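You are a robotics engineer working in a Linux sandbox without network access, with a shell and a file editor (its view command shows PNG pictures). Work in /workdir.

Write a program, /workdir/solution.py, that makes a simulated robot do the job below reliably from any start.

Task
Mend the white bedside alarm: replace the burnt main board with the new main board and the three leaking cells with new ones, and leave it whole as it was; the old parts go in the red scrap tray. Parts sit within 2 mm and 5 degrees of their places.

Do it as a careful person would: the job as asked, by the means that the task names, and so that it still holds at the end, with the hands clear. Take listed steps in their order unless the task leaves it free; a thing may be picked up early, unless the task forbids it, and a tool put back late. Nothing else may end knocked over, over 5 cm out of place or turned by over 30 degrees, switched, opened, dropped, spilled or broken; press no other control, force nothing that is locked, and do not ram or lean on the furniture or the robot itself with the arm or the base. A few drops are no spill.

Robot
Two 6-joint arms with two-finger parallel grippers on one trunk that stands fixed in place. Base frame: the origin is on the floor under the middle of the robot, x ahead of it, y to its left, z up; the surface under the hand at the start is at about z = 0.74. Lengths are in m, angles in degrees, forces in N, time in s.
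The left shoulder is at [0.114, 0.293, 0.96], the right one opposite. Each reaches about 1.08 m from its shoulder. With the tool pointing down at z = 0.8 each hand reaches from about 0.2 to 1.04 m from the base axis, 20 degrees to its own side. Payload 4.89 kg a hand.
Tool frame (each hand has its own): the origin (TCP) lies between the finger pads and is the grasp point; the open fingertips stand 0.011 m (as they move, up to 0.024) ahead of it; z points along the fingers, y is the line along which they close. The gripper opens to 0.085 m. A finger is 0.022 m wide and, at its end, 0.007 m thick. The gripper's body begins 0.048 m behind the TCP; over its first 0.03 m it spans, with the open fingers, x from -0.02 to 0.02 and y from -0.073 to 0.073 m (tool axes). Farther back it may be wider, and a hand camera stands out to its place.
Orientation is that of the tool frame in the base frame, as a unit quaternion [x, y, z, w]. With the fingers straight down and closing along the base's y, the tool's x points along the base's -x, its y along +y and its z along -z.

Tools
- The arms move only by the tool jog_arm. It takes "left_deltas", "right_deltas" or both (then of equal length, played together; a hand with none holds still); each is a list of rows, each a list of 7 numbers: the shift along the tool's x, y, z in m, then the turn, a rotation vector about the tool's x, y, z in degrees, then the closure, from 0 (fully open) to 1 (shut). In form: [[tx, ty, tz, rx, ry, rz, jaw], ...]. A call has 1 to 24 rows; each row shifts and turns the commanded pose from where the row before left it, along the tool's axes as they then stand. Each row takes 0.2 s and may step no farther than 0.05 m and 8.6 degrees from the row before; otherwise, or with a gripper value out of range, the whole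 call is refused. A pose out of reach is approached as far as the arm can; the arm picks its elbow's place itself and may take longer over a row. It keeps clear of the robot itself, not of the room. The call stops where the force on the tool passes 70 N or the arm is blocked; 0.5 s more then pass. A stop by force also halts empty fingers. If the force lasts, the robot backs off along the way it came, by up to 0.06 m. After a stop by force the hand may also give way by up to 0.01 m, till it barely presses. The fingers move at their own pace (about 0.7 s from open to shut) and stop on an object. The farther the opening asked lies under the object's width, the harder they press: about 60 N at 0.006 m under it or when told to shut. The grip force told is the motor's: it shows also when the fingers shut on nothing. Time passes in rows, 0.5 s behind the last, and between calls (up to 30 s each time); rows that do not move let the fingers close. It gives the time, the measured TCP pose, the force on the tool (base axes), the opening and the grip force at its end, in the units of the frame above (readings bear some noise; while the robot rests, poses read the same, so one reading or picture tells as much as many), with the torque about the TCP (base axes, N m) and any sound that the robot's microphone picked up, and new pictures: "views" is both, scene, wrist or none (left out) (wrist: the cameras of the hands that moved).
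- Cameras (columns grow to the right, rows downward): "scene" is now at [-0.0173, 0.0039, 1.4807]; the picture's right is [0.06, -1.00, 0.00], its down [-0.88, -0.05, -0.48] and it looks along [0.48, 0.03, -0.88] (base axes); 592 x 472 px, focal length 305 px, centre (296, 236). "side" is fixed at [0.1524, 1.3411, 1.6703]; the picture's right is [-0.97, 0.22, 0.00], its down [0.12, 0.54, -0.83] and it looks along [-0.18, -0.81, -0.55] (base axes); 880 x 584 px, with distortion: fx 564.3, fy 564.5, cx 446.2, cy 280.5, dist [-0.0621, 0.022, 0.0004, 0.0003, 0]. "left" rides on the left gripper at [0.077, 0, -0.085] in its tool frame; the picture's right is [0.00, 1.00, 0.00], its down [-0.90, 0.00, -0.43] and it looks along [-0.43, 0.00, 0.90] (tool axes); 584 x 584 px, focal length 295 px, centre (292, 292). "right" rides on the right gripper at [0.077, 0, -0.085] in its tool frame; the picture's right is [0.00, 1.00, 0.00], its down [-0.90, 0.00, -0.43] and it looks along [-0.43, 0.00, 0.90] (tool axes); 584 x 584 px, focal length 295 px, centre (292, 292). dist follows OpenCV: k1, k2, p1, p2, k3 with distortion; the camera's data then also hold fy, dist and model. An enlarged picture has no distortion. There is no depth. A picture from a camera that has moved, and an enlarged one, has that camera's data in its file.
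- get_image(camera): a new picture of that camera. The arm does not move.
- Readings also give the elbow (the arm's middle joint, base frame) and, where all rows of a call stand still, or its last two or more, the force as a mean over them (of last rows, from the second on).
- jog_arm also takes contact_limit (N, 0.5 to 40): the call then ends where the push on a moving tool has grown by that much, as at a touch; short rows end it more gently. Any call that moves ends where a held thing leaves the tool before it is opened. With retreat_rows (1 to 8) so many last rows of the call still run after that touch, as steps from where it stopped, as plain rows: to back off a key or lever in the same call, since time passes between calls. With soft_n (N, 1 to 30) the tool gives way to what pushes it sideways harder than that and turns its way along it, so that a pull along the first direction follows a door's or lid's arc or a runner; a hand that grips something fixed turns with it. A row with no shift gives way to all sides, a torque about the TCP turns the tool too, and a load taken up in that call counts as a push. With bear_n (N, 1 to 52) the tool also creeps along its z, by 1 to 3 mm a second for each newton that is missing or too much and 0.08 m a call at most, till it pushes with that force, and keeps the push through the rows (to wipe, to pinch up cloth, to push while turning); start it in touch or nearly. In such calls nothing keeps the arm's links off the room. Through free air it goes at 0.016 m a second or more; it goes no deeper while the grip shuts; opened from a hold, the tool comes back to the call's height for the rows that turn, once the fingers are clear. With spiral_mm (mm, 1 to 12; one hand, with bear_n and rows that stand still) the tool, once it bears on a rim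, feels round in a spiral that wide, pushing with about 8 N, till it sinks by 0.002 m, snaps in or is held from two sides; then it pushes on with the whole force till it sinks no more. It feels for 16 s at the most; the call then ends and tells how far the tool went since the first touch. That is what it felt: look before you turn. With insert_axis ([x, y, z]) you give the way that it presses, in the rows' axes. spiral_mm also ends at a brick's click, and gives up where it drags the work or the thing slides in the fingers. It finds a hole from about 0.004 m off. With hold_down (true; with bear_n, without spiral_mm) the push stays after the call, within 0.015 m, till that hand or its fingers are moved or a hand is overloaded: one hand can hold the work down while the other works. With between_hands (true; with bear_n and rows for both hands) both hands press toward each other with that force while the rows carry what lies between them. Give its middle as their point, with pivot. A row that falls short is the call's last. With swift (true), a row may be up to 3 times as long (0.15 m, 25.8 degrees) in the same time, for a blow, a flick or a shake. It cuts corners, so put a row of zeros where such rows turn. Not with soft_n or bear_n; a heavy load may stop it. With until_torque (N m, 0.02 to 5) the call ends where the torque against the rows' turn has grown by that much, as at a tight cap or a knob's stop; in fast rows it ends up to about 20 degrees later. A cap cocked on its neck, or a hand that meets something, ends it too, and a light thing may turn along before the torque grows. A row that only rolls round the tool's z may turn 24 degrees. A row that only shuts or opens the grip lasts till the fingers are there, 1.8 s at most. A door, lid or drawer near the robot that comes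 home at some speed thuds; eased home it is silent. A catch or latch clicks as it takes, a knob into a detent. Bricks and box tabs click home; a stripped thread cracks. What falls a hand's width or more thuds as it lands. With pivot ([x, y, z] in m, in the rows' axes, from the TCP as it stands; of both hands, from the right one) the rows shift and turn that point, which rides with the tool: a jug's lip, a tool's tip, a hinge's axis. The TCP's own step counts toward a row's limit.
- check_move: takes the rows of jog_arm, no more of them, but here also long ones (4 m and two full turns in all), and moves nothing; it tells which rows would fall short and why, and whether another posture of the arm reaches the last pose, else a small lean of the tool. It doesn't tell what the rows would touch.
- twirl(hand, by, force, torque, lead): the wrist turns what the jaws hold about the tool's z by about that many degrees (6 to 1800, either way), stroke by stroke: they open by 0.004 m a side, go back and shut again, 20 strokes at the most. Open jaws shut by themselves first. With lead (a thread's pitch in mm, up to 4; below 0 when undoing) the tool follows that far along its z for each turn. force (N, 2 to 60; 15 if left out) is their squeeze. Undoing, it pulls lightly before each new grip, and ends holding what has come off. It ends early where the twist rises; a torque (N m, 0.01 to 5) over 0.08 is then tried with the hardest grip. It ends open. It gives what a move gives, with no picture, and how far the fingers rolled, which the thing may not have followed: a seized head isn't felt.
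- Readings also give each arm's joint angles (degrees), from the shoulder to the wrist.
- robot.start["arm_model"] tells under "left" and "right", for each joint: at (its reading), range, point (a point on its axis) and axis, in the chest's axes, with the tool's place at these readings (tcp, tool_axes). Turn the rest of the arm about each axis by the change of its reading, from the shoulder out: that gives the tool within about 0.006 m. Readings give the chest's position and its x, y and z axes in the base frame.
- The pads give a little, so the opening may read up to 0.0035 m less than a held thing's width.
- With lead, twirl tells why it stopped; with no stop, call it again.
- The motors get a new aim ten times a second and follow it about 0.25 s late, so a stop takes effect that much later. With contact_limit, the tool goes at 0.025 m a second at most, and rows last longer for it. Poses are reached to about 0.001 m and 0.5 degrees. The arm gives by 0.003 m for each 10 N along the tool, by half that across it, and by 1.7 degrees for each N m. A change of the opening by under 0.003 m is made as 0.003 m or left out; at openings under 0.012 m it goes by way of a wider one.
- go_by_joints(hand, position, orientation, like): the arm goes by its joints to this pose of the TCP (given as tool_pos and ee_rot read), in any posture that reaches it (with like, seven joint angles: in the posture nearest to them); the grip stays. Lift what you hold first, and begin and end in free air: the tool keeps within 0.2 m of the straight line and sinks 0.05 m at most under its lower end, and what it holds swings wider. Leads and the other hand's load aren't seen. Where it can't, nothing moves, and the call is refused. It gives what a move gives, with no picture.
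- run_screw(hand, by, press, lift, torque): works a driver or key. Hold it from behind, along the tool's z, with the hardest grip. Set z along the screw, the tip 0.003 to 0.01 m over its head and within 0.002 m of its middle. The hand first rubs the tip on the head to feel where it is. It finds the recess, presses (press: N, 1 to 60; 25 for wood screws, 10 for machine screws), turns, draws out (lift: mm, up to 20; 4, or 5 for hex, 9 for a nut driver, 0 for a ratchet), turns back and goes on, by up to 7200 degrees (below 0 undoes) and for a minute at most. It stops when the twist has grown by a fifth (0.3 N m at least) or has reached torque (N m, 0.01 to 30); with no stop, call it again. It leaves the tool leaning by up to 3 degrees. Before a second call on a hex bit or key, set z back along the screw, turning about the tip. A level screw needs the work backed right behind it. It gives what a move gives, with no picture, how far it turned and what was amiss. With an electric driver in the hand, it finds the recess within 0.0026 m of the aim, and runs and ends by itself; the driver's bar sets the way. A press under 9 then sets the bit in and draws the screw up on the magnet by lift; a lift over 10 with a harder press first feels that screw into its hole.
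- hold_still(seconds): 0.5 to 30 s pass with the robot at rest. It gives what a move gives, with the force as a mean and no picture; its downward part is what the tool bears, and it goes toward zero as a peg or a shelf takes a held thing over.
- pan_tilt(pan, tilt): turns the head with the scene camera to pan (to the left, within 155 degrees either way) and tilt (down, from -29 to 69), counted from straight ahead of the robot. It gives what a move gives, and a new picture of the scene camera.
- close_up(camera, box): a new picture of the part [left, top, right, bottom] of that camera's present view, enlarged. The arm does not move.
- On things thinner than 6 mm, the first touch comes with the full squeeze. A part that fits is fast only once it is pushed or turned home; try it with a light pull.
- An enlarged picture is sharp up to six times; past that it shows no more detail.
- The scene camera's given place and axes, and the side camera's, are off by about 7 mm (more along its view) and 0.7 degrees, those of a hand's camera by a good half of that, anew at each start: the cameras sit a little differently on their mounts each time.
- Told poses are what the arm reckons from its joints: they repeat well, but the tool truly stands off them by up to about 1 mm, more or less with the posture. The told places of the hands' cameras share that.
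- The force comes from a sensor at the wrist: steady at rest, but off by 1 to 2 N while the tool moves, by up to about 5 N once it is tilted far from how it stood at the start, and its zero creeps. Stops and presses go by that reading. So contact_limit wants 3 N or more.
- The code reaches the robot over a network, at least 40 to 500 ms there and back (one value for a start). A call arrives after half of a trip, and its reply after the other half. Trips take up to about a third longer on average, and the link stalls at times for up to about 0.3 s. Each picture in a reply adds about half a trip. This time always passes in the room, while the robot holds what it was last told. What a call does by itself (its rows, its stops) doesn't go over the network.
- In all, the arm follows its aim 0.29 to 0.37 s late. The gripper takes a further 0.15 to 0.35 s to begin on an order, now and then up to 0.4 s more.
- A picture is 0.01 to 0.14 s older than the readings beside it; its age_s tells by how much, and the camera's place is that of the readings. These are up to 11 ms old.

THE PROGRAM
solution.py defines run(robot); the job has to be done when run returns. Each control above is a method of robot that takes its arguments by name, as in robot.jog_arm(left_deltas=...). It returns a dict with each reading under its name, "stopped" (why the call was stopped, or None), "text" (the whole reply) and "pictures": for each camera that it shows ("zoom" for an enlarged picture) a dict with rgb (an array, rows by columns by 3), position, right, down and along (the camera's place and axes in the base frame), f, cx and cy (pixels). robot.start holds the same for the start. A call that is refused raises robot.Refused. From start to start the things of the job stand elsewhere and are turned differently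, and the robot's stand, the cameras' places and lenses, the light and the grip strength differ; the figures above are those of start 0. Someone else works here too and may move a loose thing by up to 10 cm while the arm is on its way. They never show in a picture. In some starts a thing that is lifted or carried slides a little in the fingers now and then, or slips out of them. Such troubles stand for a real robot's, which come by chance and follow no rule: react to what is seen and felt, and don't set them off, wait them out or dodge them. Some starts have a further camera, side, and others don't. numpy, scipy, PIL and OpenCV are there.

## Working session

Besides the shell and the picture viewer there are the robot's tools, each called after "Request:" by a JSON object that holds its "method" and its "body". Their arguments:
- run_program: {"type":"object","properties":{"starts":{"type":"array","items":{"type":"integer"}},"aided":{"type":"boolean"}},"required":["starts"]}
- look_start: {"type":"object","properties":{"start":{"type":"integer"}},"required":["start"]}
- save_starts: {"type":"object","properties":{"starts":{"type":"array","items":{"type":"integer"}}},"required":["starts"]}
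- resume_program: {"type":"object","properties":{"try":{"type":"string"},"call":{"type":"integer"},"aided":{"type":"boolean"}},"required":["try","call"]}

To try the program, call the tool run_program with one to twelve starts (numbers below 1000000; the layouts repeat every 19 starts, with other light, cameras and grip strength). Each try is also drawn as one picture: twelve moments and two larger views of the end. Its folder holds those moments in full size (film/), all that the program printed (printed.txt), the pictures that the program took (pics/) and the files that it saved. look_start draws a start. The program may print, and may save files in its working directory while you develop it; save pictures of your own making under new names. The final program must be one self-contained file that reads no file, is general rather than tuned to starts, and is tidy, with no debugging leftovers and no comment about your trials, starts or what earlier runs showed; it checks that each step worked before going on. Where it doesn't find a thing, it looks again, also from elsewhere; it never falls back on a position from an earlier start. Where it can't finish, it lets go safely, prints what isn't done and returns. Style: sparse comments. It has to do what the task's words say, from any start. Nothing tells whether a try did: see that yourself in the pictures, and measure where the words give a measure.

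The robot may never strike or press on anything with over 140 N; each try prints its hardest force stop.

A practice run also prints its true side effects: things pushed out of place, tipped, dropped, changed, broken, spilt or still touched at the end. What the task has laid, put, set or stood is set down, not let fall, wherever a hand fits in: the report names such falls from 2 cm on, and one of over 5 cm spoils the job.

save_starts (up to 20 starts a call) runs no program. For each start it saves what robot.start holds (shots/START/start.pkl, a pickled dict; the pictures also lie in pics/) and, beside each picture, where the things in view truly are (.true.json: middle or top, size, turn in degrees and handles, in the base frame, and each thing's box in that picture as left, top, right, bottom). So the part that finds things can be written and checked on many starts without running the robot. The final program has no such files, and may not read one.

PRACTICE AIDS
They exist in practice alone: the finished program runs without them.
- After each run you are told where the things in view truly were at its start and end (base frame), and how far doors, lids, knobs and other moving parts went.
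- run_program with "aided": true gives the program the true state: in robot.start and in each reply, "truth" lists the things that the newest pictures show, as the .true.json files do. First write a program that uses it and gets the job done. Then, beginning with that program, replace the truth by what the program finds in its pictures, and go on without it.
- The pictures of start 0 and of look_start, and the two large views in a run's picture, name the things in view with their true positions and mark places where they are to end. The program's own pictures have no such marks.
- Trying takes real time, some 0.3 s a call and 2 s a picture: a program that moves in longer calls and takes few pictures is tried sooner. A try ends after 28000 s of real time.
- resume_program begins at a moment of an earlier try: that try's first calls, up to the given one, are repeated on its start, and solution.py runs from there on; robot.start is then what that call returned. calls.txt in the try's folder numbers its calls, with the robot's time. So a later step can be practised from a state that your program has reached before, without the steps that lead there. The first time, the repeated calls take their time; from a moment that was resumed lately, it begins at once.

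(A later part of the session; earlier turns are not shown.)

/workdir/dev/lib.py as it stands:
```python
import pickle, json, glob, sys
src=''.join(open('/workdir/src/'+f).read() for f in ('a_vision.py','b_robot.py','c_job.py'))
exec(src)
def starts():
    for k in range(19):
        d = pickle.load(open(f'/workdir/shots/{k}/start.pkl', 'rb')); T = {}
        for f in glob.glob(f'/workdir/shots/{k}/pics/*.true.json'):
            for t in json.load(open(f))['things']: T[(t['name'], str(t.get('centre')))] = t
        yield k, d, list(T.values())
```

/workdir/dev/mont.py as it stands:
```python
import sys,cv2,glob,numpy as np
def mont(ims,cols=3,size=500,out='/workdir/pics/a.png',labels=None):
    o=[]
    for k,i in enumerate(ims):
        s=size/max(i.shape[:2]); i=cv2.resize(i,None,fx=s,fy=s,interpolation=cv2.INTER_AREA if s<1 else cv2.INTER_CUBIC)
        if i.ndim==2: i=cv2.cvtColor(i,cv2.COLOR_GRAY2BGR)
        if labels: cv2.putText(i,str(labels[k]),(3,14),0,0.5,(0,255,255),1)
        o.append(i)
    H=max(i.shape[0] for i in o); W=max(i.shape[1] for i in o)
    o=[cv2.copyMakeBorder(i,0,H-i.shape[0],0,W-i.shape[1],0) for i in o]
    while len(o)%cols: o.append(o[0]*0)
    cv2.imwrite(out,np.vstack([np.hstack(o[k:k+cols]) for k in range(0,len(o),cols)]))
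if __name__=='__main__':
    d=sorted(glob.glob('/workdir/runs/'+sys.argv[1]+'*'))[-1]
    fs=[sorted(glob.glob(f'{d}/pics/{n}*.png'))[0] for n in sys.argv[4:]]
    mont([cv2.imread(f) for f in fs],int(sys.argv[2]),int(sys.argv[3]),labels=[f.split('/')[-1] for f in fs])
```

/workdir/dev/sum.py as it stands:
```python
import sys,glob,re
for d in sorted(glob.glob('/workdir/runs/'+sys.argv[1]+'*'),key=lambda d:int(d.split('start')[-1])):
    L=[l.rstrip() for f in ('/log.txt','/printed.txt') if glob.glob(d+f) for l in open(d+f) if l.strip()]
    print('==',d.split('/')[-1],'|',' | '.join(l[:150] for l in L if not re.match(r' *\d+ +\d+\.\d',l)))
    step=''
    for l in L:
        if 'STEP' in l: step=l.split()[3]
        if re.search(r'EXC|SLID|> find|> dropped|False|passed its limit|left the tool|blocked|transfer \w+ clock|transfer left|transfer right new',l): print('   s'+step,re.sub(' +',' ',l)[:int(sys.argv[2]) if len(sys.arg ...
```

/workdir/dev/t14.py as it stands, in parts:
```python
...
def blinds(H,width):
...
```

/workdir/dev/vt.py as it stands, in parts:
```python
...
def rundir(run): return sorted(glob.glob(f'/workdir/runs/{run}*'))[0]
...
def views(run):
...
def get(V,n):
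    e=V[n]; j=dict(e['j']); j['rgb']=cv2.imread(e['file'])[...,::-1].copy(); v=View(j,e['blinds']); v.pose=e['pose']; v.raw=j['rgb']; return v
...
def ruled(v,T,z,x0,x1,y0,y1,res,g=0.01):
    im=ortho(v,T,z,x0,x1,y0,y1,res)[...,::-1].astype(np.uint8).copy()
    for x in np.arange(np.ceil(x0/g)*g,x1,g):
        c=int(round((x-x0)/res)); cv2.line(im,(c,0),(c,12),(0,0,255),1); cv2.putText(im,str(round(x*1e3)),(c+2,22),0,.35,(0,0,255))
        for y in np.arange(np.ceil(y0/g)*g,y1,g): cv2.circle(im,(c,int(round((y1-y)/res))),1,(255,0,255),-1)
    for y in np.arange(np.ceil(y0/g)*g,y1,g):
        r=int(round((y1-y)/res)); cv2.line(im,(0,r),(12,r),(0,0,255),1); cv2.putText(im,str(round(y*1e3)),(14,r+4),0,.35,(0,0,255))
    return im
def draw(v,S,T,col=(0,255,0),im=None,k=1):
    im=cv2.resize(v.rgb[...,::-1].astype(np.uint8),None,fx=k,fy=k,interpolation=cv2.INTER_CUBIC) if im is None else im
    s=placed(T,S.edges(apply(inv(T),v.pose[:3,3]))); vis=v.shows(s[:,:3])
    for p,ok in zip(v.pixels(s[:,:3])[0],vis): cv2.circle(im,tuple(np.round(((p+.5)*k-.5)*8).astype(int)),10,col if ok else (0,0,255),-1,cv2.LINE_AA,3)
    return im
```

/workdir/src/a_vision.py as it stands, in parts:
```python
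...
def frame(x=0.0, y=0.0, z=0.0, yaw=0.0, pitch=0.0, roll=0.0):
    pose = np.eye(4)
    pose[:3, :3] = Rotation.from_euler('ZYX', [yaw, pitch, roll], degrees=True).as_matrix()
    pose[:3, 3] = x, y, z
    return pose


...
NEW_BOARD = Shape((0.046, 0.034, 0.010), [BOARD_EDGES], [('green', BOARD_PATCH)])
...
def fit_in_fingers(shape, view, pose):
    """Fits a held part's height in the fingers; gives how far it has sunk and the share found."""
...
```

```bash
cd /workdir; python3 dev/sum.py 026 170
```

```text
== 026_start7 | Could not fit the new board: the new board cannot be gripped. | Could not fit the new board: the new board cannot be gripped. | Could not fit new cell 1: the left hand fell short. | NOT DONE | calls 418 t 872.5
   s7  177 425.4 = has_slid SLID
   s7  177 425.4 > transfer right new board
   s7  190 452.8 = squeeze False right (0.5419 0.2124 0.7776 y-70.9 p0.3) F[-1.1, -0.1, 6.8] w0.0226
   s7  204 477.5 = squeeze False right (0.5478 0.2040 0.7765 y-70.6 p0.1) F[-4.9, -2.6, 15.5] w0.0238
   s7  218 502.2 ! stopped in row 1 (right hand): the held thing left the tool
   s7  219 503.6 = squeeze False right (0.5444 0.2243 0.7766 y-70.4 p0.1) F[0.7, 0.3, 0.3] w0.0222
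   s7  230 522.8 = squeeze False right (0.5509 0.2159 0.7763 y-70.2 p0.0) F[0.2, 0.0, 4.3] w0.0226
   s7  243 545.9 = squeeze False right (0.5564 0.2070 0.7766 y-70.2 p0.6) F[-6.4, -2.0, 15.4] w0.0226
   s7  254 565.8 = squeeze False right (0.5543 0.2268 0.7765 y-69.9 p0.2) F[-0.8, -0.9, 5.5] w0.0226
   s7  257 571.7 EXC pick_up the new board cannot be gripped
   s7  257 571.7 EXC put_in the new board cannot be gripped
   s7  269 598.9 = squeeze False right (0.5609 0.2191 0.7763 y-69.1 p0.1) F[-1.9, -0.3, 7.9] w0.0230
   s7  281 619.6 = squeeze False right (0.5679 0.2110 0.7767 y-69.0 p0.1) F[-0.9, -0.6, 4.0] w0.0230
   s7  292 639.1 = squeeze False right (0.5634 0.2315 0.7772 y-68.4 p-0.0) F[-1.9, -0.3, 5.9] w0.0230
   s7  303 658.5 = squeeze False right (0.5698 0.2220 0.7748 y-68.2 p0.2) F[-2.8, -2.3, 9.6] w0.0261
   s7  317 683.2 = squeeze False right (0.5725 0.2123 0.7749 y-65.6 p-0.0) F[-3.9, -2.8, 9.2] w0.0269
   s7  329 704.0 = squeeze False right (0.5658 0.2304 0.7770 y-62.6 p-0.0) F[0.0, 0.2, 4.6] w0.0222
   s7  332 709.6 EXC pick_up the new board cannot be gripped
   s7  332 709.6 EXC put_in the new board cannot be gripped
   s7  341 732.8 = squeeze False right (0.5733 0.2226 0.7756 y-63.3 p-0.2) F[-0.4, 0.0, 3.0] w0.0261
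   s9  409 850.9 > transfer left new cell 1
   s9  415 862.9 EXC measure_loose the left hand fell short
   s9  415 862.9 EXC pick_up the left hand fell short
   s9  415 862.9 EXC transfer the left hand fell short
   s9  415 862.9 EXC pick_up the left hand fell short
   s9  415 862.9 EXC put_in the left hand fell short
== 026_start8 | Could not fit the new board: the new board cannot be gripped. | Could not fit the new board: the new board cannot be gripped. | Could not fit the new board: the new board cannot be gripped. | NOT DONE | calls 377 t 807.8
   s1  40 94.2 > transfer right clock
   s5  147 357.8 ! ['heard: pop'] stopped in row 9 (left hand): the force on the tool passed its limit at 78 N (the readings are from after the stop)
   s7  194 464.0 = has_slid SLID
   s7  194 464.0 > transfer right new board
   s7  207 492.4 = squeeze False right (0.3356 0.1402 0.7762 y-86.9 p0.0) F[-1.3, -0.2, 6.1] w0.0229
   s7  220 515.5 = squeeze False right (0.3378 0.1309 0.7764 y-87.0 p-0.0) F[-7.3, -1.7, 17.9] w0.0232
   s7  231 536.4 = squeeze False right (0.3403 0.1514 0.7763 y-87.0 p-0.0) F[-2.3, -0.7, 6.3] w0.0232
   s7  241 554.7 = squeeze False right (0.3442 0.1410 0.7768 y-86.9 p0.0) F[-3.2, -1.1, 6.8] w0.0223
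   s7  253 576.3 = squeeze False right (0.3469 0.1319 0.7782 y-86.9 p-0.2) F[-2.8, -0.4, 8.7] w0.0232
   s7  265 597.7 EXC pick_up the new board cannot be gripped
   s7  265 597.7 EXC put_in the new board cannot be gripped
   s7  273 618.3 = squeeze False right (0.3476 0.1411 0.7766 y-86.8 p-0.1) F[-0.3, 0.1, 5.6] w0.0232
   s7  298 662.1 = squeeze False right (0.3508 0.1421 0.7771 y-86.7 p0.1) F[-1.8, 0.1, 7.7] w0.0232
   s7  317 695.4 EXC pick_up the new board cannot be gripped
   s7  317 695.4 EXC put_in the new board cannot be gripped
   s7  320 705.5 = spot right new board False
   s7  320 705.5 > find right new board 0
   s7  329 721.5 = squeeze False right (0.3528 0.0826 0.7769 y-82.0 p0.1) F[-2.3, -0.2, 7.1] w0.0232
   s7  349 756.1 = squeeze False right (0.3539 0.0932 0.7777 y-81.8 p-0.1) F[-1.2, -1.2, 8.3] w0.0232
   s7  375 801.4 EXC pick_up the new board cannot be gripped
   s7  375 801.4 EXC put_in the new board cannot be gripped
== 026_start12 | mended | calls 372 t 785.8
   s8  197 444.1 = spot right back shell False
   s8  197 444.1 > find right back shell 0
   s9  229 503.7 > transfer left new cell 1
   s9  258 574.6 = held_squarely False [-0.0 -7.1 1.9 y-90.3]
   s9  258 574.6 > transfer right new cell 1
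   s11  320 688.2 = held_squarely False [-7.7 -0.5 -2.7 y-0.3]
   s11  320 688.2 > transfer right new cell 3
== 026_start15 | mended | calls 325 t 682.6
```

```bash
cd /workdir && awk '$1>=160 && $1<=206' runs/026_start7/log.txt | cut -c1-200
```

```text
 160  391.2    !  stopped in row 10 (right hand): TOUCH
 160  391.2   = lower gap 13.7 side [0.5 1. ] right (0.5090 -0.0794 0.7801 y3.3 p12.2) F[0.6, 0.1, 0.1] w0.0339
 163  396.8  STEP 7 fit the new board
 163  396.8  > put_in new board 25
 163  396.8   > pick_up right new board
 169  412.2      search NEW_BOARD r 0.018 (0.3407 -0.0166 0.7590 y-90.0 p0.0) 0.35
 169  412.2     = spot right new board True
 171  414.5     fit NEW_BOARD (0.3401 -0.0176 0.7595 y-89.8 p0.5) 1.00/1.00 ~ new main board [0.34, -0.018, 0.764] -90.0 0
 171  414.5    = measure_loose (0.3401 -0.0176 0.7596 y-89.9 p-0.0)
 172  419.3    = lower gap 0.0 side [-0.4 -0.3] right (0.3397 -0.0179 0.7809 y-89.7 p0.2) F[0.2, 0.1, 0.0] w0.0429
 172  419.3    = settle off [-0.4 -0.3  0.2] 0.33
 173  421.0    = squeeze True right (0.3397 -0.0179 0.7811 y-89.7 p0.2) F[0.0, -0.3, 0.1] w0.0339
 174  422.7   = held_squarely True [0.3 -0.0 -0.4 y-0.2]
 176  425.4    search CASE r 0.015 (0.4634 0.1788 0.7508 y-70.6 p0.0) 0.44
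 176  425.4    fit CASE (0.4631 0.1801 0.7508 y-71.1 p-0.0) 0.98/0.42 ~ clock front case [0.464, 0.181, 0.759] -71.0 0
 176  425.4   = spot right clock True
 177  425.4    held sunk -2.6 0.50 at (0.4552 0.2001 0.7876 y-71.4 p0.1) ~ new main board [0.455, 0.199, 0.792] -71.0 0
 177  425.4   = has_slid SLID
 177  425.4   > transfer right new board
 177  425.4    = free_place (0.5417 0.2117 0.7528 y-71.1 p0.0)
 179  433.9     !  stopped in row 11 (right hand): TOUCH
 179  433.9    = lower gap 12.1 side [0.5 0.5] right (0.5423 0.2119 0.7744 y-70.8 p0.2) F[1.0, -1.2, 1.2] w0.0339
 182  439.1   > pick_up right new board
 185  442.6      search NEW_BOARD r 0.018 (0.5409 0.2117 0.7528 y-71.1 p0.0) 0.66
 185  442.6     = spot right new board True
 187  444.9     fit NEW_BOARD (0.5419 0.2119 0.7520 y-70.6 p0.2) 1.00/1.00 ~ new main board [0.542, 0.212, 0.756] -71.0 0
 187  444.9    = measure_loose (0.5418 0.2121 0.7513 y-70.7 p-0.0)
 188  449.7     !  stopped in row 16 (right hand): TOUCH
 188  449.7    = lower gap 0.9 side [0.1 0.1] right (0.5419 0.2122 0.7732 y-70.9 p0.2) F[0.7, 0.0, 1.3] w0.0429
 189  451.2    = settle off [0.2 0.  0.3] 0.32
 190  452.8    = squeeze False right (0.5419 0.2124 0.7776 y-70.9 p0.3) F[-1.1, -0.1, 6.8] w0.0226
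 196  462.0      search NEW_BOARD r 0.018 (0.5442 0.2137 0.7513 y-73.0 p0.0) 0.70
 196  462.0     = spot right new board True
 198  464.2     fit NEW_BOARD (0.5442 0.2128 0.7523 y-70.5 p0.6) 1.00/0.96 ~ new main board [0.544, 0.213, 0.756] -71.0 0
 198  464.2    = measure_loose (0.5441 0.2131 0.7511 y-70.5 p-0.0)
 200  470.8    = lower gap 0.0 side [ 0.4 -0.2] right (0.5479 0.2034 0.7730 y-70.6 p0.1) F[-0.1, -1.1, 2.3] w0.0429
 203  475.4    = settle off [ 0.5 -0.1  0.8] 0.08
 204  477.5    = squeeze False right (0.5478 0.2040 0.7765 y-70.6 p0.1) F[-4.9, -2.6, 15.5] w0.0238
```

```bash
cd /workdir && awk '$1>=125 && $1<=208' runs/026_start8/log.txt | cut -c1-200
```

```text
 126  303.5    search TRAY r 0.015 (0.5407 -0.1344 0.7510 y89.3 p-0.0) 0.54
 126  303.5   = spot right scrap tray True
 128  309.3    !  stopped in row 12 (right hand): TOUCH
 128  309.3   = lower gap 12.3 side [-0.3  0.3] right (0.5395 -0.1345 0.7805 y-0.3 p-0.3) F[-0.1, 0.2, 0.4] w0.0104
 131  315.0  STEP 5 take off the back shell
 131  315.0  > pull_out back shell pinch
 131  315.0   > hold_clock pinch
 137  331.9     search OPEN_BAY r 0.015 (0.4137 0.1166 0.7507 y-82.3 p0.0) 0.92
 137  331.9     fit OPEN_BAY (0.4135 0.1163 0.7507 y-82.2 p-0.0) 1.00/1.00 ~ clock front case [0.416, 0.117, 0.759] -82.0 0
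 137  331.9    = spot left clock True
 139  339.3    = lower gap 0.0 side [ 0.2 -0.7] left (0.4015 0.2045 0.7722 y97.7 p24.0) F[0.3, -1.1, 0.1] w0.0853
 140  340.8    = settle off [0.2 0.3 0. ] 0.24
 141  342.6    = squeeze True left (0.4015 0.2056 0.7715 y98.1 p24.0) F[0.0, 0.6, 2.5] w0.0699
 144  348.3    search OPEN_BAY r 0.015 (0.4143 0.1171 0.7507 y-82.2 p0.0) 0.47
 144  348.3    fit OPEN_BAY (0.4140 0.1166 0.7507 y-82.4 p-0.0) 1.00/0.55 ~ clock front case [0.416, 0.117, 0.759] -82.0 0
 144  348.3   = spot right clock True
 145  353.6   = lower gap 0.0 side [-0.6  0.2] right (0.4058 0.1736 0.7869 y-82.6 p27.2) F[0.5, 0.0, 0.3] w0.0847
 145  353.6   = settle off [-0.6  0.2  0.3] 0.27
 146  355.1   = squeeze True right (0.4061 0.1735 0.7873 y-82.0 p27.1) F[0.4, -1.2, 2.1] w0.0699
 147  357.8   ! ['heard: pop'] stopped in row 9 (left hand): the force on the tool passed its limit at 78 N (the readings are from after the stop)
 150  366.1  > transfer right back shell
 150  366.1   = free_place (0.5312 0.1615 0.7507 y-88.8 p0.0)
 153  375.2    !  stopped in row 12 (right hand): TOUCH
 153  375.2   = lower gap 12.4 side [0. 0.] right (0.5297 0.2189 0.7777 y-88.5 p27.2) F[0.3, -0.2, 0.7] w0.0699
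 156  380.7  STEP 6 scrap the burnt board
 156  380.7  > pull_out burnt board
 156  380.7   > hold_clock hold
 159  389.8     search CASE r 0.015 (0.4180 0.1134 0.7507 y-86.2 p0.0) 0.87
 159  389.8     fit CASE (0.4177 0.1138 0.7507 y-86.4 p-0.0) 1.00/0.34 ~ clock front case [0.421, 0.114, 0.759] -87.0 0
 159  389.8    = spot left clock True
 161  396.7    = lower gap 0.0 side [0.3 0.1] left (0.4138 0.1810 0.7731 y-86.1 p-60.0) F[1.4, -2.2, -0.1] w0.0847
 162  398.2    = settle off [0.4 0.1 0.2] 0.15
 163  399.9    = squeeze True left (0.4138 0.1811 0.7723 y-86.4 p-60.0) F[1.3, -2.4, -0.2] w0.0699
 164  401.5   = shift -8.0 z0.7719 F[-1.7, -2.8, 29.2]
 167  406.6    search CASE r 0.015 (0.4185 0.1146 0.7507 y-86.4 p0.0) 0.72
 167  406.6    fit CASE (0.4186 0.1145 0.7507 y-86.5 p-0.0) 0.85/0.54 ~ clock front case [0.42, 0.115, 0.759] -86.0 0
 167  406.6   = spot right clock True
 168  412.4   = lower gap 0.0 side [-0.1 -0.6] right (0.4177 0.1284 0.7832 y-86.6 p12.0) F[0.0, 0.0, 0.8] w0.0420
 169  413.9   = settle off [-0.1  0.5 -0.4] 0.13
 170  415.5   = squeeze True right (0.4180 0.1293 0.7826 y-86.8 p11.9) F[0.5, 0.6, -0.2] w0.0339
 171  418.2   ! ['heard: pop'] 
 171  418.2  > transfer right burnt board
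 174  423.4    search TRAY r 0.015 (0.5407 -0.1344 0.7510 y90.6 p-0.0) 0.47
 174  423.4   = spot right scrap tray True
 176  428.8    !  stopped in row 9 (right hand): TOUCH
 176  428.8   = lower gap 14.0 side [ 0.1 -0. ] right (0.5480 -0.0883 0.7799 y0.4 p11.7) F[0.2, 0.1, 1.1] w0.0339
 179  434.5  STEP 7 fit the new board
 179  434.5  > put_in new board 25
 179  434.5   > pick_up right new board
 185  449.3      search NEW_BOARD r 0.018 (0.3905 -0.0675 0.7590 y-91.1 p0.0) 0.44
 185  449.3     = spot right new board True
 187  451.6     fit NEW_BOARD (0.3901 -0.0679 0.7598 y-90.1 p0.1) 1.00/1.00 ~ new main board [0.39, -0.067, 0.764] -90.0 0
 187  451.6    = measure_loose (0.3901 -0.0679 0.7598 y-90.1 p-0.0)
 188  456.5    = lower gap 0.0 side [0.8 0.1] right (0.3909 -0.0678 0.7818 y-90.1 p-0.0) F[-0.4, -0.1, 0.5] w0.0429
 189  458.1    = settle off [-0.5  0.1 -0.1] 0.16
 190  459.6    = squeeze True right (0.3896 -0.0678 0.7809 y-90.1 p-0.0) F[-1.3, -0.5, 1.1] w0.0339
 191  461.4   = held_squarely True [-0.1 -0.1 -0.0 y0.0]
 193  464.0    search CASE r 0.015 (0.4178 0.1145 0.7507 y-86.5 p0.0) 0.43
 193  464.0    fit CASE (0.4182 0.1148 0.7507 y-86.8 p-0.0) 0.95/0.74 ~ clock front case [0.42, 0.116, 0.759] -87.0 0
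 193  464.0   = spot right clock True
 194  464.0    held sunk -2.9 0.78 at (0.4167 0.1370 0.7860 y-86.5 p-0.4) ~ new main board [0.416, 0.138, 0.79] -87.0 0
 194  464.0   = has_slid SLID
 194  464.0   > transfer right new board
 194  464.0    = free_place (0.3352 0.1399 0.7527 y-86.8 p0.0)
 196  472.4     !  stopped in row 11 (right hand): TOUCH
 196  472.4    = lower gap 12.5 side [ 0.2 -0.2] right (0.3355 0.1398 0.7743 y-87.0 p0.2) F[-0.4, 0.5, 0.9] w0.0339
 199  478.1   > pick_up right new board
 202  481.8      search NEW_BOARD r 0.018 (0.3352 0.1399 0.7527 y-86.8 p0.0) 0.57
 202  481.8     = spot right new board True
 204  484.1     fit NEW_BOARD (0.3352 0.1396 0.7515 y-86.9 p0.9) 1.00/1.00 ~ new main board [0.335, 0.14, 0.756] -87.0 0
 204  484.1    = measure_loose (0.3352 0.1399 0.7511 y-87.0 p-0.0)
 205  489.1     !  stopped in row 17 (right hand): TOUCH
 205  489.1    = lower gap 1.0 side [0.4 0.1] right (0.3356 0.1400 0.7732 y-86.9 p0.0) F[-0.9, 0.2, 1.0] w0.0429
 206  490.6    = settle off [0.1 0.1 0.4] 0.18
 207  492.4    = squeeze False right (0.3356 0.1402 0.7762 y-86.9 p0.0) F[-1.3, -0.2, 6.1] w0.0229
```

```bash
cd /workdir && cat dev/vt.py dev/pv.py; cat dev/t18.py; cat dev/build.py; ls dev
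```

```text
import sys,json,glob,pickle
from lib import *
from mont import mont
def rundir(run): return sorted(glob.glob(f'/workdir/runs/{run}*'))[0]
def pic(run,n):
    f=sorted(glob.glob(f'{rundir(run)}/pics/{int(n):03d}_*.png'))[0]
    j=json.load(open(f[:-4]+'.json')); j['rgb']=cv2.imread(f)[...,::-1].copy(); return j
def views(run):
    d=rundir(run); V=pickle.load(open(d+'/views.pkl','rb')); fs=[f for f in sorted(glob.glob(d+'/pics/*.json')) if '000_' not in f and 'true' not in f]; out={}; i=0
    for n,name,pose,blinds,hp,held,truth in V:
        while i<len(fs):
            j=json.load(open(fs[i])); i+=1
            if norm(np.array(j['position'])-pose[:3,3])<0.02: break
        else: break
        out[n]=dict(file=fs[i-1][:-5]+'.png',j=j,pose=pose,blinds=blinds,hand=hp,held=held,truth=truth)
    return out
def get(V,n):
    e=V[n]; j=dict(e['j']); j['rgb']=cv2.imread(e['file'])[...,::-1].copy(); v=View(j,e['blinds']); v.pose=e['pose']; v.raw=j['rgb']; return v
def ortho(v,T,z,x0,x1,y0,y1,res):
    X,Y=np.meshgrid(np.arange(x0,x1,res),np.arange(y1,y0,-res))
    return v.sample(v.pixels(apply(T,np.dstack([X,Y,X*0+z])))[0])
def ruled(v,T,z,x0,x1,y0,y1,res,g=0.01):
    im=ortho(v,T,z,x0,x1,y0,y1,res)[...,::-1].astype(np.uint8).copy()
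    for x in np.arange(np.ceil(x0/g)*g,x1,g):
        c=int(round((x-x0)/res)); cv2.line(im,(c,0),(c,12),(0,0,255),1); cv2.putText(im,str(round(x*1e3)),(c+2,22),0,.35,(0,0,255))
        for y in np.arange(np.ceil(y0/g)*g,y1,g): cv2.circle(im,(c,int(round((y1-y)/res))),1,(255,0,255),-1)
    for y in np.arange(np.ceil(y0/g)*g,y1,g):
        r=int(round((y1-y)/res)); cv2.line(im,(0,r),(12,r),(0,0,255),1); cv2.putText(im,str(round(y*1e3)),(14,r+4),0,.35,(0,0,255))
    return im
def draw(v,S,T,col=(0,255,0),im=None,k=1):
    im=cv2.resize(v.rgb[...,::-1].astype(np.uint8),None,fx=k,fy=k,interpolation=cv2.INTER_CUBIC) if im is None else im
    s=placed(T,S.edges(apply(inv(T),v.pose[:3,3]))); vis=v.shows(s[:,:3])
    for p,ok in zip(v.pixels(s[:,:3])[0],vis): cv2.circle(im,tuple(np.round(((p+.5)*k-.5)*8).astype(int)),10,col if ok else (0,0,255),-1,cv2.LINE_AA,3)
    return im
from vt import *
# python3 pv.py cols size run:n,n run:n
ims=[];labs=[]
for a in sys.argv[3:]:
    run,ns=a.split(':'); V=views(run)
    for n in map(int,ns.split(',')):
        m=min(V,key=lambda k:abs(k-n)); ims.append(get(V,m).raw[...,::-1].copy()); labs.append(f'{run[4:]}:{m}')
mont(ims,int(sys.argv[1]),int(sys.argv[2]),labels=labs)
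from t14 import *
import re
SH={'cell':NEW_CELL,'shell':SHELL,'lid':LID,'main':NEW_BOARD}; W={'cell':.0105,'shell':.07,'lid':.055,'main':.034}
for run in ('023_start0','023_start2','023_start3','023_start4','025_start17','025_start8','025_start12'):
    V=views(run); L=open(rundir(run)+('/printed.txt' if run<'025' else '/log.txt')).read().splitlines(); step=0; out=[]; pol=[]
    for l in L:
        if 'STEP' in l: step=int(l.split()[3])
        if ' held ' in l and 'slide' in l:
            n=int(l.split()[0]); k={7:'main',8:'shell',12:'lid'}.get(step,'cell'); v=get(V,n); H=V[n]['hand']; v.blinds=blinds(H,W[k]); P=H@V[n]['held']
            r=[]
            for off in (0,0.004):
                z,sh=fit_in_fingers(SH[k],v,raised(P,off)); r.append('%.1f/%.2f'%((z-off)*1e3,sh))
            out.append(k[0]+' '+' '.join(r))
        m=re.search(r'^ *(\d+) .* fit NEW_CELL \((\S+) (\S+) (\S+) y(\S+) p(\S+)\)',l)
        if m:
            n=int(m[1]); P=frame(*map(float,m.groups()[1:])); ks=sorted(V); vs=[get(V,q) for q in (ks[ks.index(n)-1],n)]
            pol.append('%d%d%d'%(shows_plus_signs(vs,P),shows_plus_signs(vs,P@frame(0.011,yaw=180)),shows_plus_signs(vs,P@frame(0,yaw=180))))
    print(run,' | '.join(out),*pol)
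import sys
s=''.join(open('/workdir/src/'+f).read() for f in ('a_vision.py','b_robot.py','c_job.py'))
for f in sys.argv[1:]: s+= f+'\n' if '=' in f else open('/workdir/dev/'+f+'.py').read()
open('/workdir/solution.py','w').write(s); compile(s,'solution.py','exec'); print(len(s.splitlines()),'lines')
P2.npy
base.py
build.py
d14.py
e1.py
e2.py
e3.py
ed.py
hook.py
kin.py
lib.py
mont.py
pv.py
sum.py
t1.py
t10.py
t11.py
t12.py
t13.py
t14.py
t15.py
t16.py
t17.py
t18.py
t19.py
t2.py
t20.py
t3.py
t4.py
t5.py
t6.py
t7.py
t8.py
t9.py
vt.py
x1.py
x2.py
x3.py
x4.py
x5.py
```

```bash
cd /workdir/dev && cat t14.py; cat > t21.py <<'E'
from vt import *
ims=[]
for run,n in (('026_start7',177),('026_start8',194),('026_start12',None),('026_start15',None)):
    V=views(run)
    if n is None:
        n=next(int(l.split()[0]) for l in open(rundir(run)+'/log.txt') if 'held sunk' in l)
    v=get(V,n); P=V[n]['hand']@V[n]['held']; v.blinds.pop()
    z,sh=fit_in_fingers(NEW_BOARD,v,P); print(run,n,z,sh,v.raw.shape)
    ims.append(draw(v,NEW_BOARD,P))
mont(ims,2,584)
E
python3 t21.py
```

```text
from vt import *
def blinds(H,width):
    inner, tip = width / 2, fingertip(width)
    boxes = [[(-0.039, -0.039, -0.2), (0.039, 0.039, -0.0655)],
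             [(-0.012, -0.039, -0.1), (0.012, 0.039, -0.05)]]
    for side in (-1, 1):
        boxes += [[(-0.012, side * (inner-0.0005), tip - 0.04), (0.012, side * (inner + 0.009), tip)],
                  [(-0.015, side * (inner + 0.005), -0.03), (0.015, side * (inner + 0.022), tip - 0.015)],
                  [(-0.021, side * (inner + 0.002), -0.1), (0.021, side * 0.077, tip - 0.04)]]
    return [(H,np.array(b)) for b in boxes]
if __name__=='__main__':
  ims=[]
  V=views('023_start0')
  for n,w in ((214,0.07),(8,0.085),(188,0.085),(177,0.034)):
    v=get(V,n); H=V[n]['hand']; v.blinds=blinds(H,w)
    if n==214: v.blinds.append((H@V[n]['held'],np.array([[-.076,-.036,0],[.076,.036,.016]])))
    yy,xx=np.mgrid[:584,:584]; rays=np.dstack([(xx-v.centre[0])/v.f,(yy-v.centre[1])/v.f,np.ones_like(xx)])*0.3
    m=v.shows(apply(v.pose,rays)); im=v.raw[...,::-1].copy(); im[~m]=im[~m]*0.7+np.array([0,0,70]); ims.append(im)
  V=views('023_start3')
  for n,w in ((227,0.0105),(360,0.055)):
    v=get(V,n); H=V[n]['hand']; v.blinds=blinds(H,w); h,w_=v.raw.shape[:2]
    yy,xx=np.mgrid[:h,:w_]; rays=np.dstack([(xx-v.centre[0])/v.f,(yy-v.centre[1])/v.f,np.ones_like(xx)])*0.3
    m=v.shows(apply(v.pose,rays)); im=v.raw[...,::-1].copy(); im[~m]=im[~m]*0.7+np.array([0,0,70]); ims.append(im)
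  mont(ims,3,480)
026_start7 177 -0.0025814365663676675 0.4969230769230769 (584, 584, 3)
026_start8 194 -0.0029159992271108326 0.7836538461538461 (584, 584, 3)
026_start12 183 0.00012134471688951542 0.9285714285714286 (584, 584, 3)
026_start15 184 -0.00012620288174780558 0.8409090909090908 (584, 584, 3)
```

View /workdir/pics/a.png

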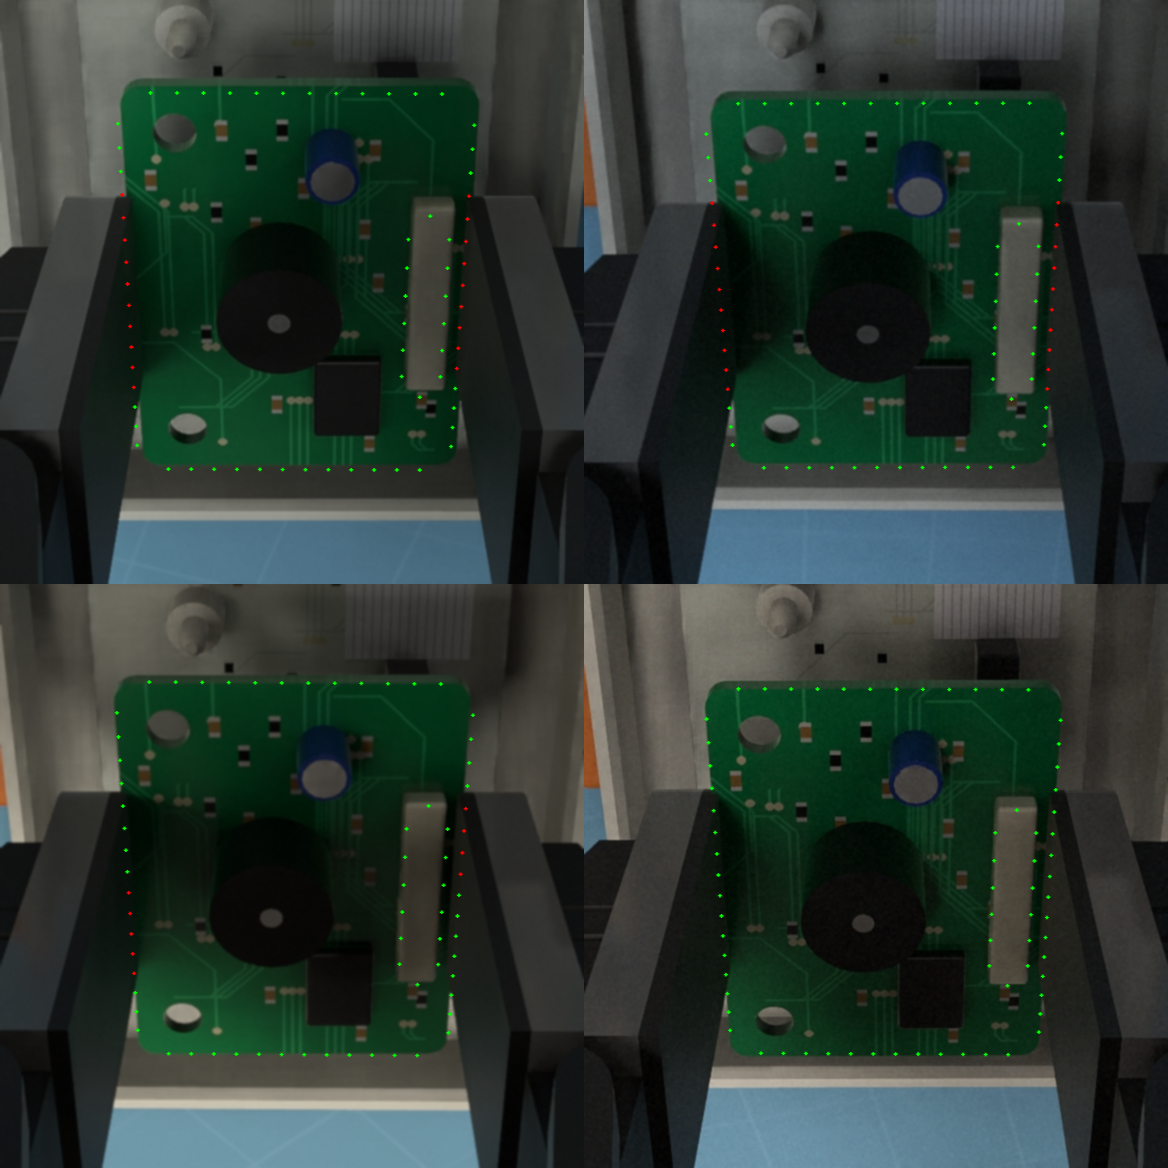

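```bash
cd /workdir/dev && cat > t22.py <<'E'
from vt import *
V=views('026_start7'); print(sorted(V)[30:60])
P=frame(0.5418,0.2121,0.7513,-70.7)
ims=[]
for n in (185,187):
    v=get(V,n)
    for z in (0.0016,0.0096):
        ims.append(np.clip(ruled(v,P,z,-0.028,0.028,-0.022,0.022,0.0001,0.005).astype(float)*1.5,0,255).astype(np.uint8))
cv2.imwrite('/workdir/pics/a.png',np.vstack([np.hstack(ims[:2]),np.hstack(ims[2:])]))
E
python3 t22.py
```

```text
[196, 198, 210, 212, 224, 226, 235, 237, 248, 250, 262, 264, 275, 277, 286, 288, 297, 299, 309, 311, 323, 325, 336, 338, 346, 348, 354, 356, 363, 364]
```

View /workdir/pics/a.png

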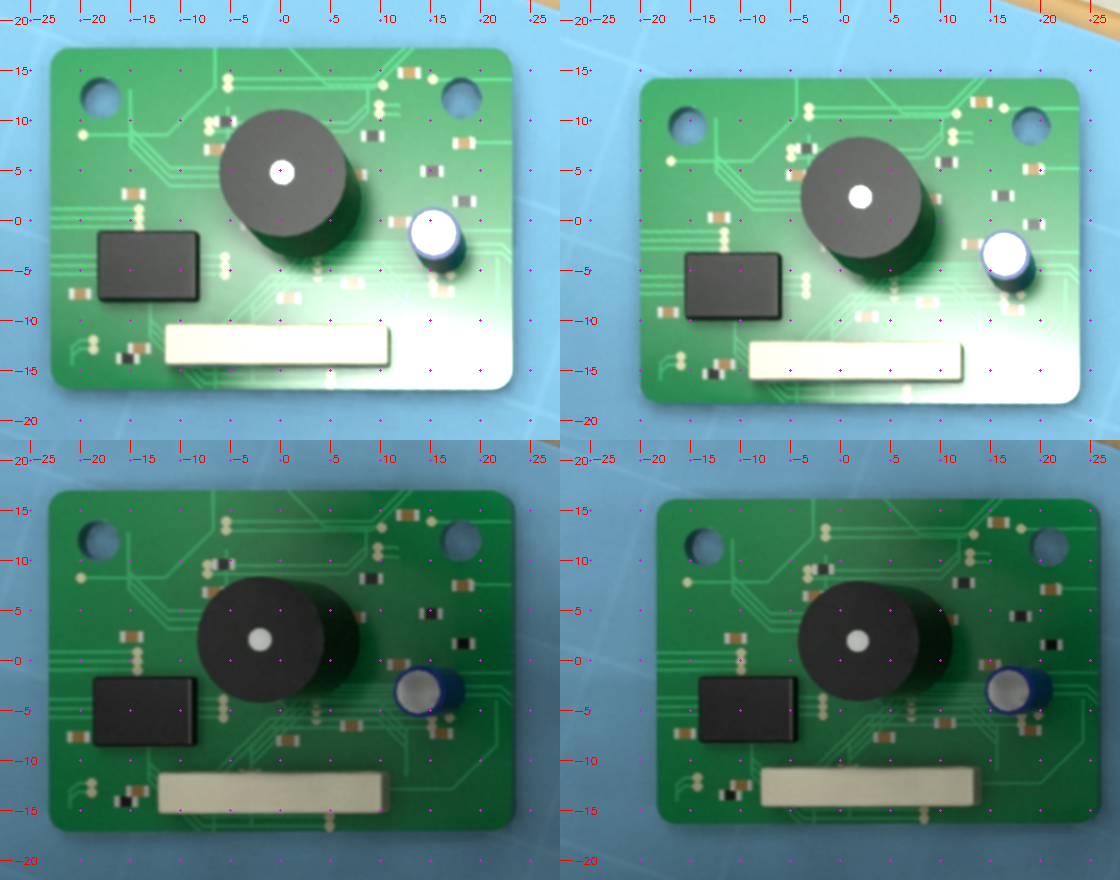

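```bash
cd /workdir && awk '$1>=392' runs/026_start7/log.txt | cut -c1-200; tail -22 runs/026_start7/calls.txt | cut -c1-260
```

```text
 392  819.8    = shift -3.0 z0.7837 F[0.0, 0.2, 6.3]
 393  821.4    = shift -3.0 z0.7836 F[-1.5, -1.1, 12.9]
 394  822.9    = shift -3.0 z0.7837 F[-2.3, -0.7, 19.1]
 395  824.4    = shift -3.0 z0.7836 F[-1.1, -1.3, 25.1]
 396  826.0    = shift -3.0 z0.7834 F[-2.1, -2.4, 29.2]
 397  827.5     ! ['heard: snap'] 
 397  827.5    = shift -3.0 z0.7823 F[-3.2, -5.3, 34.3]
 398  829.0    = shift 14.7 z0.7825 F[2.3, 2.1, 4.5]
 399  830.6    = shift 2.2 z0.7828 F[0.0, 1.0, 0.7]
 399  830.6   = press_home True off [ 0.3 -0.2  0.1]
 402  835.6  STEP 9 fit new cell 1
 402  835.6  > put_in new cell 1 20
 402  835.6   > pick_up right new cell 1
 406  844.6      search NEW_CELL r 0.018 (0.2679 -0.2510 0.7540 y96.0 p-0.0) 0.75
 406  844.6     = spot right new cell 1 True
 408  846.7     fit NEW_CELL (0.2683 -0.2520 0.7466 y95.6 p-1.9) 1.00/1.00 ~ new cell [0.268, -0.254, 0.745] -174.0 0
 408  846.7    = measure_loose (0.2684 -0.2528 0.7450 y95.5 p-0.0)
 409  850.9    > transfer left new cell 1
 409  850.9     > pick_up left new cell 1
 415  862.9       EXC measure_loose the left hand fell short
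 415  862.9      EXC pick_up the left hand fell short
 415  862.9     EXC transfer the left hand fell short
 415  862.9    EXC pick_up the left hand fell short
 415  862.9   EXC put_in the left hand fell short
397 827.5 s jog_arm
398 829.0 s jog_arm
399 830.6 s jog_arm
400 832.1 s jog_arm
401 834.0 s jog_arm
402 835.6 s jog_arm
403 837.3 s jog_arm
404 843.1 s jog_arm
405 844.6 s jog_arm
406 845.0 s close_up
407 846.7 s jog_arm
408 847.0 s close_up
409 850.9 s jog_arm
410 852.6 s jog_arm
411 858.1 s jog_arm
412 859.5 s jog_arm
413 860.6 s jog_arm
414 861.7 s jog_arm
415 862.9 s jog_arm
416 865.2 s jog_arm
417 870.9 s jog_arm
418 872.5 s jog_arm
```

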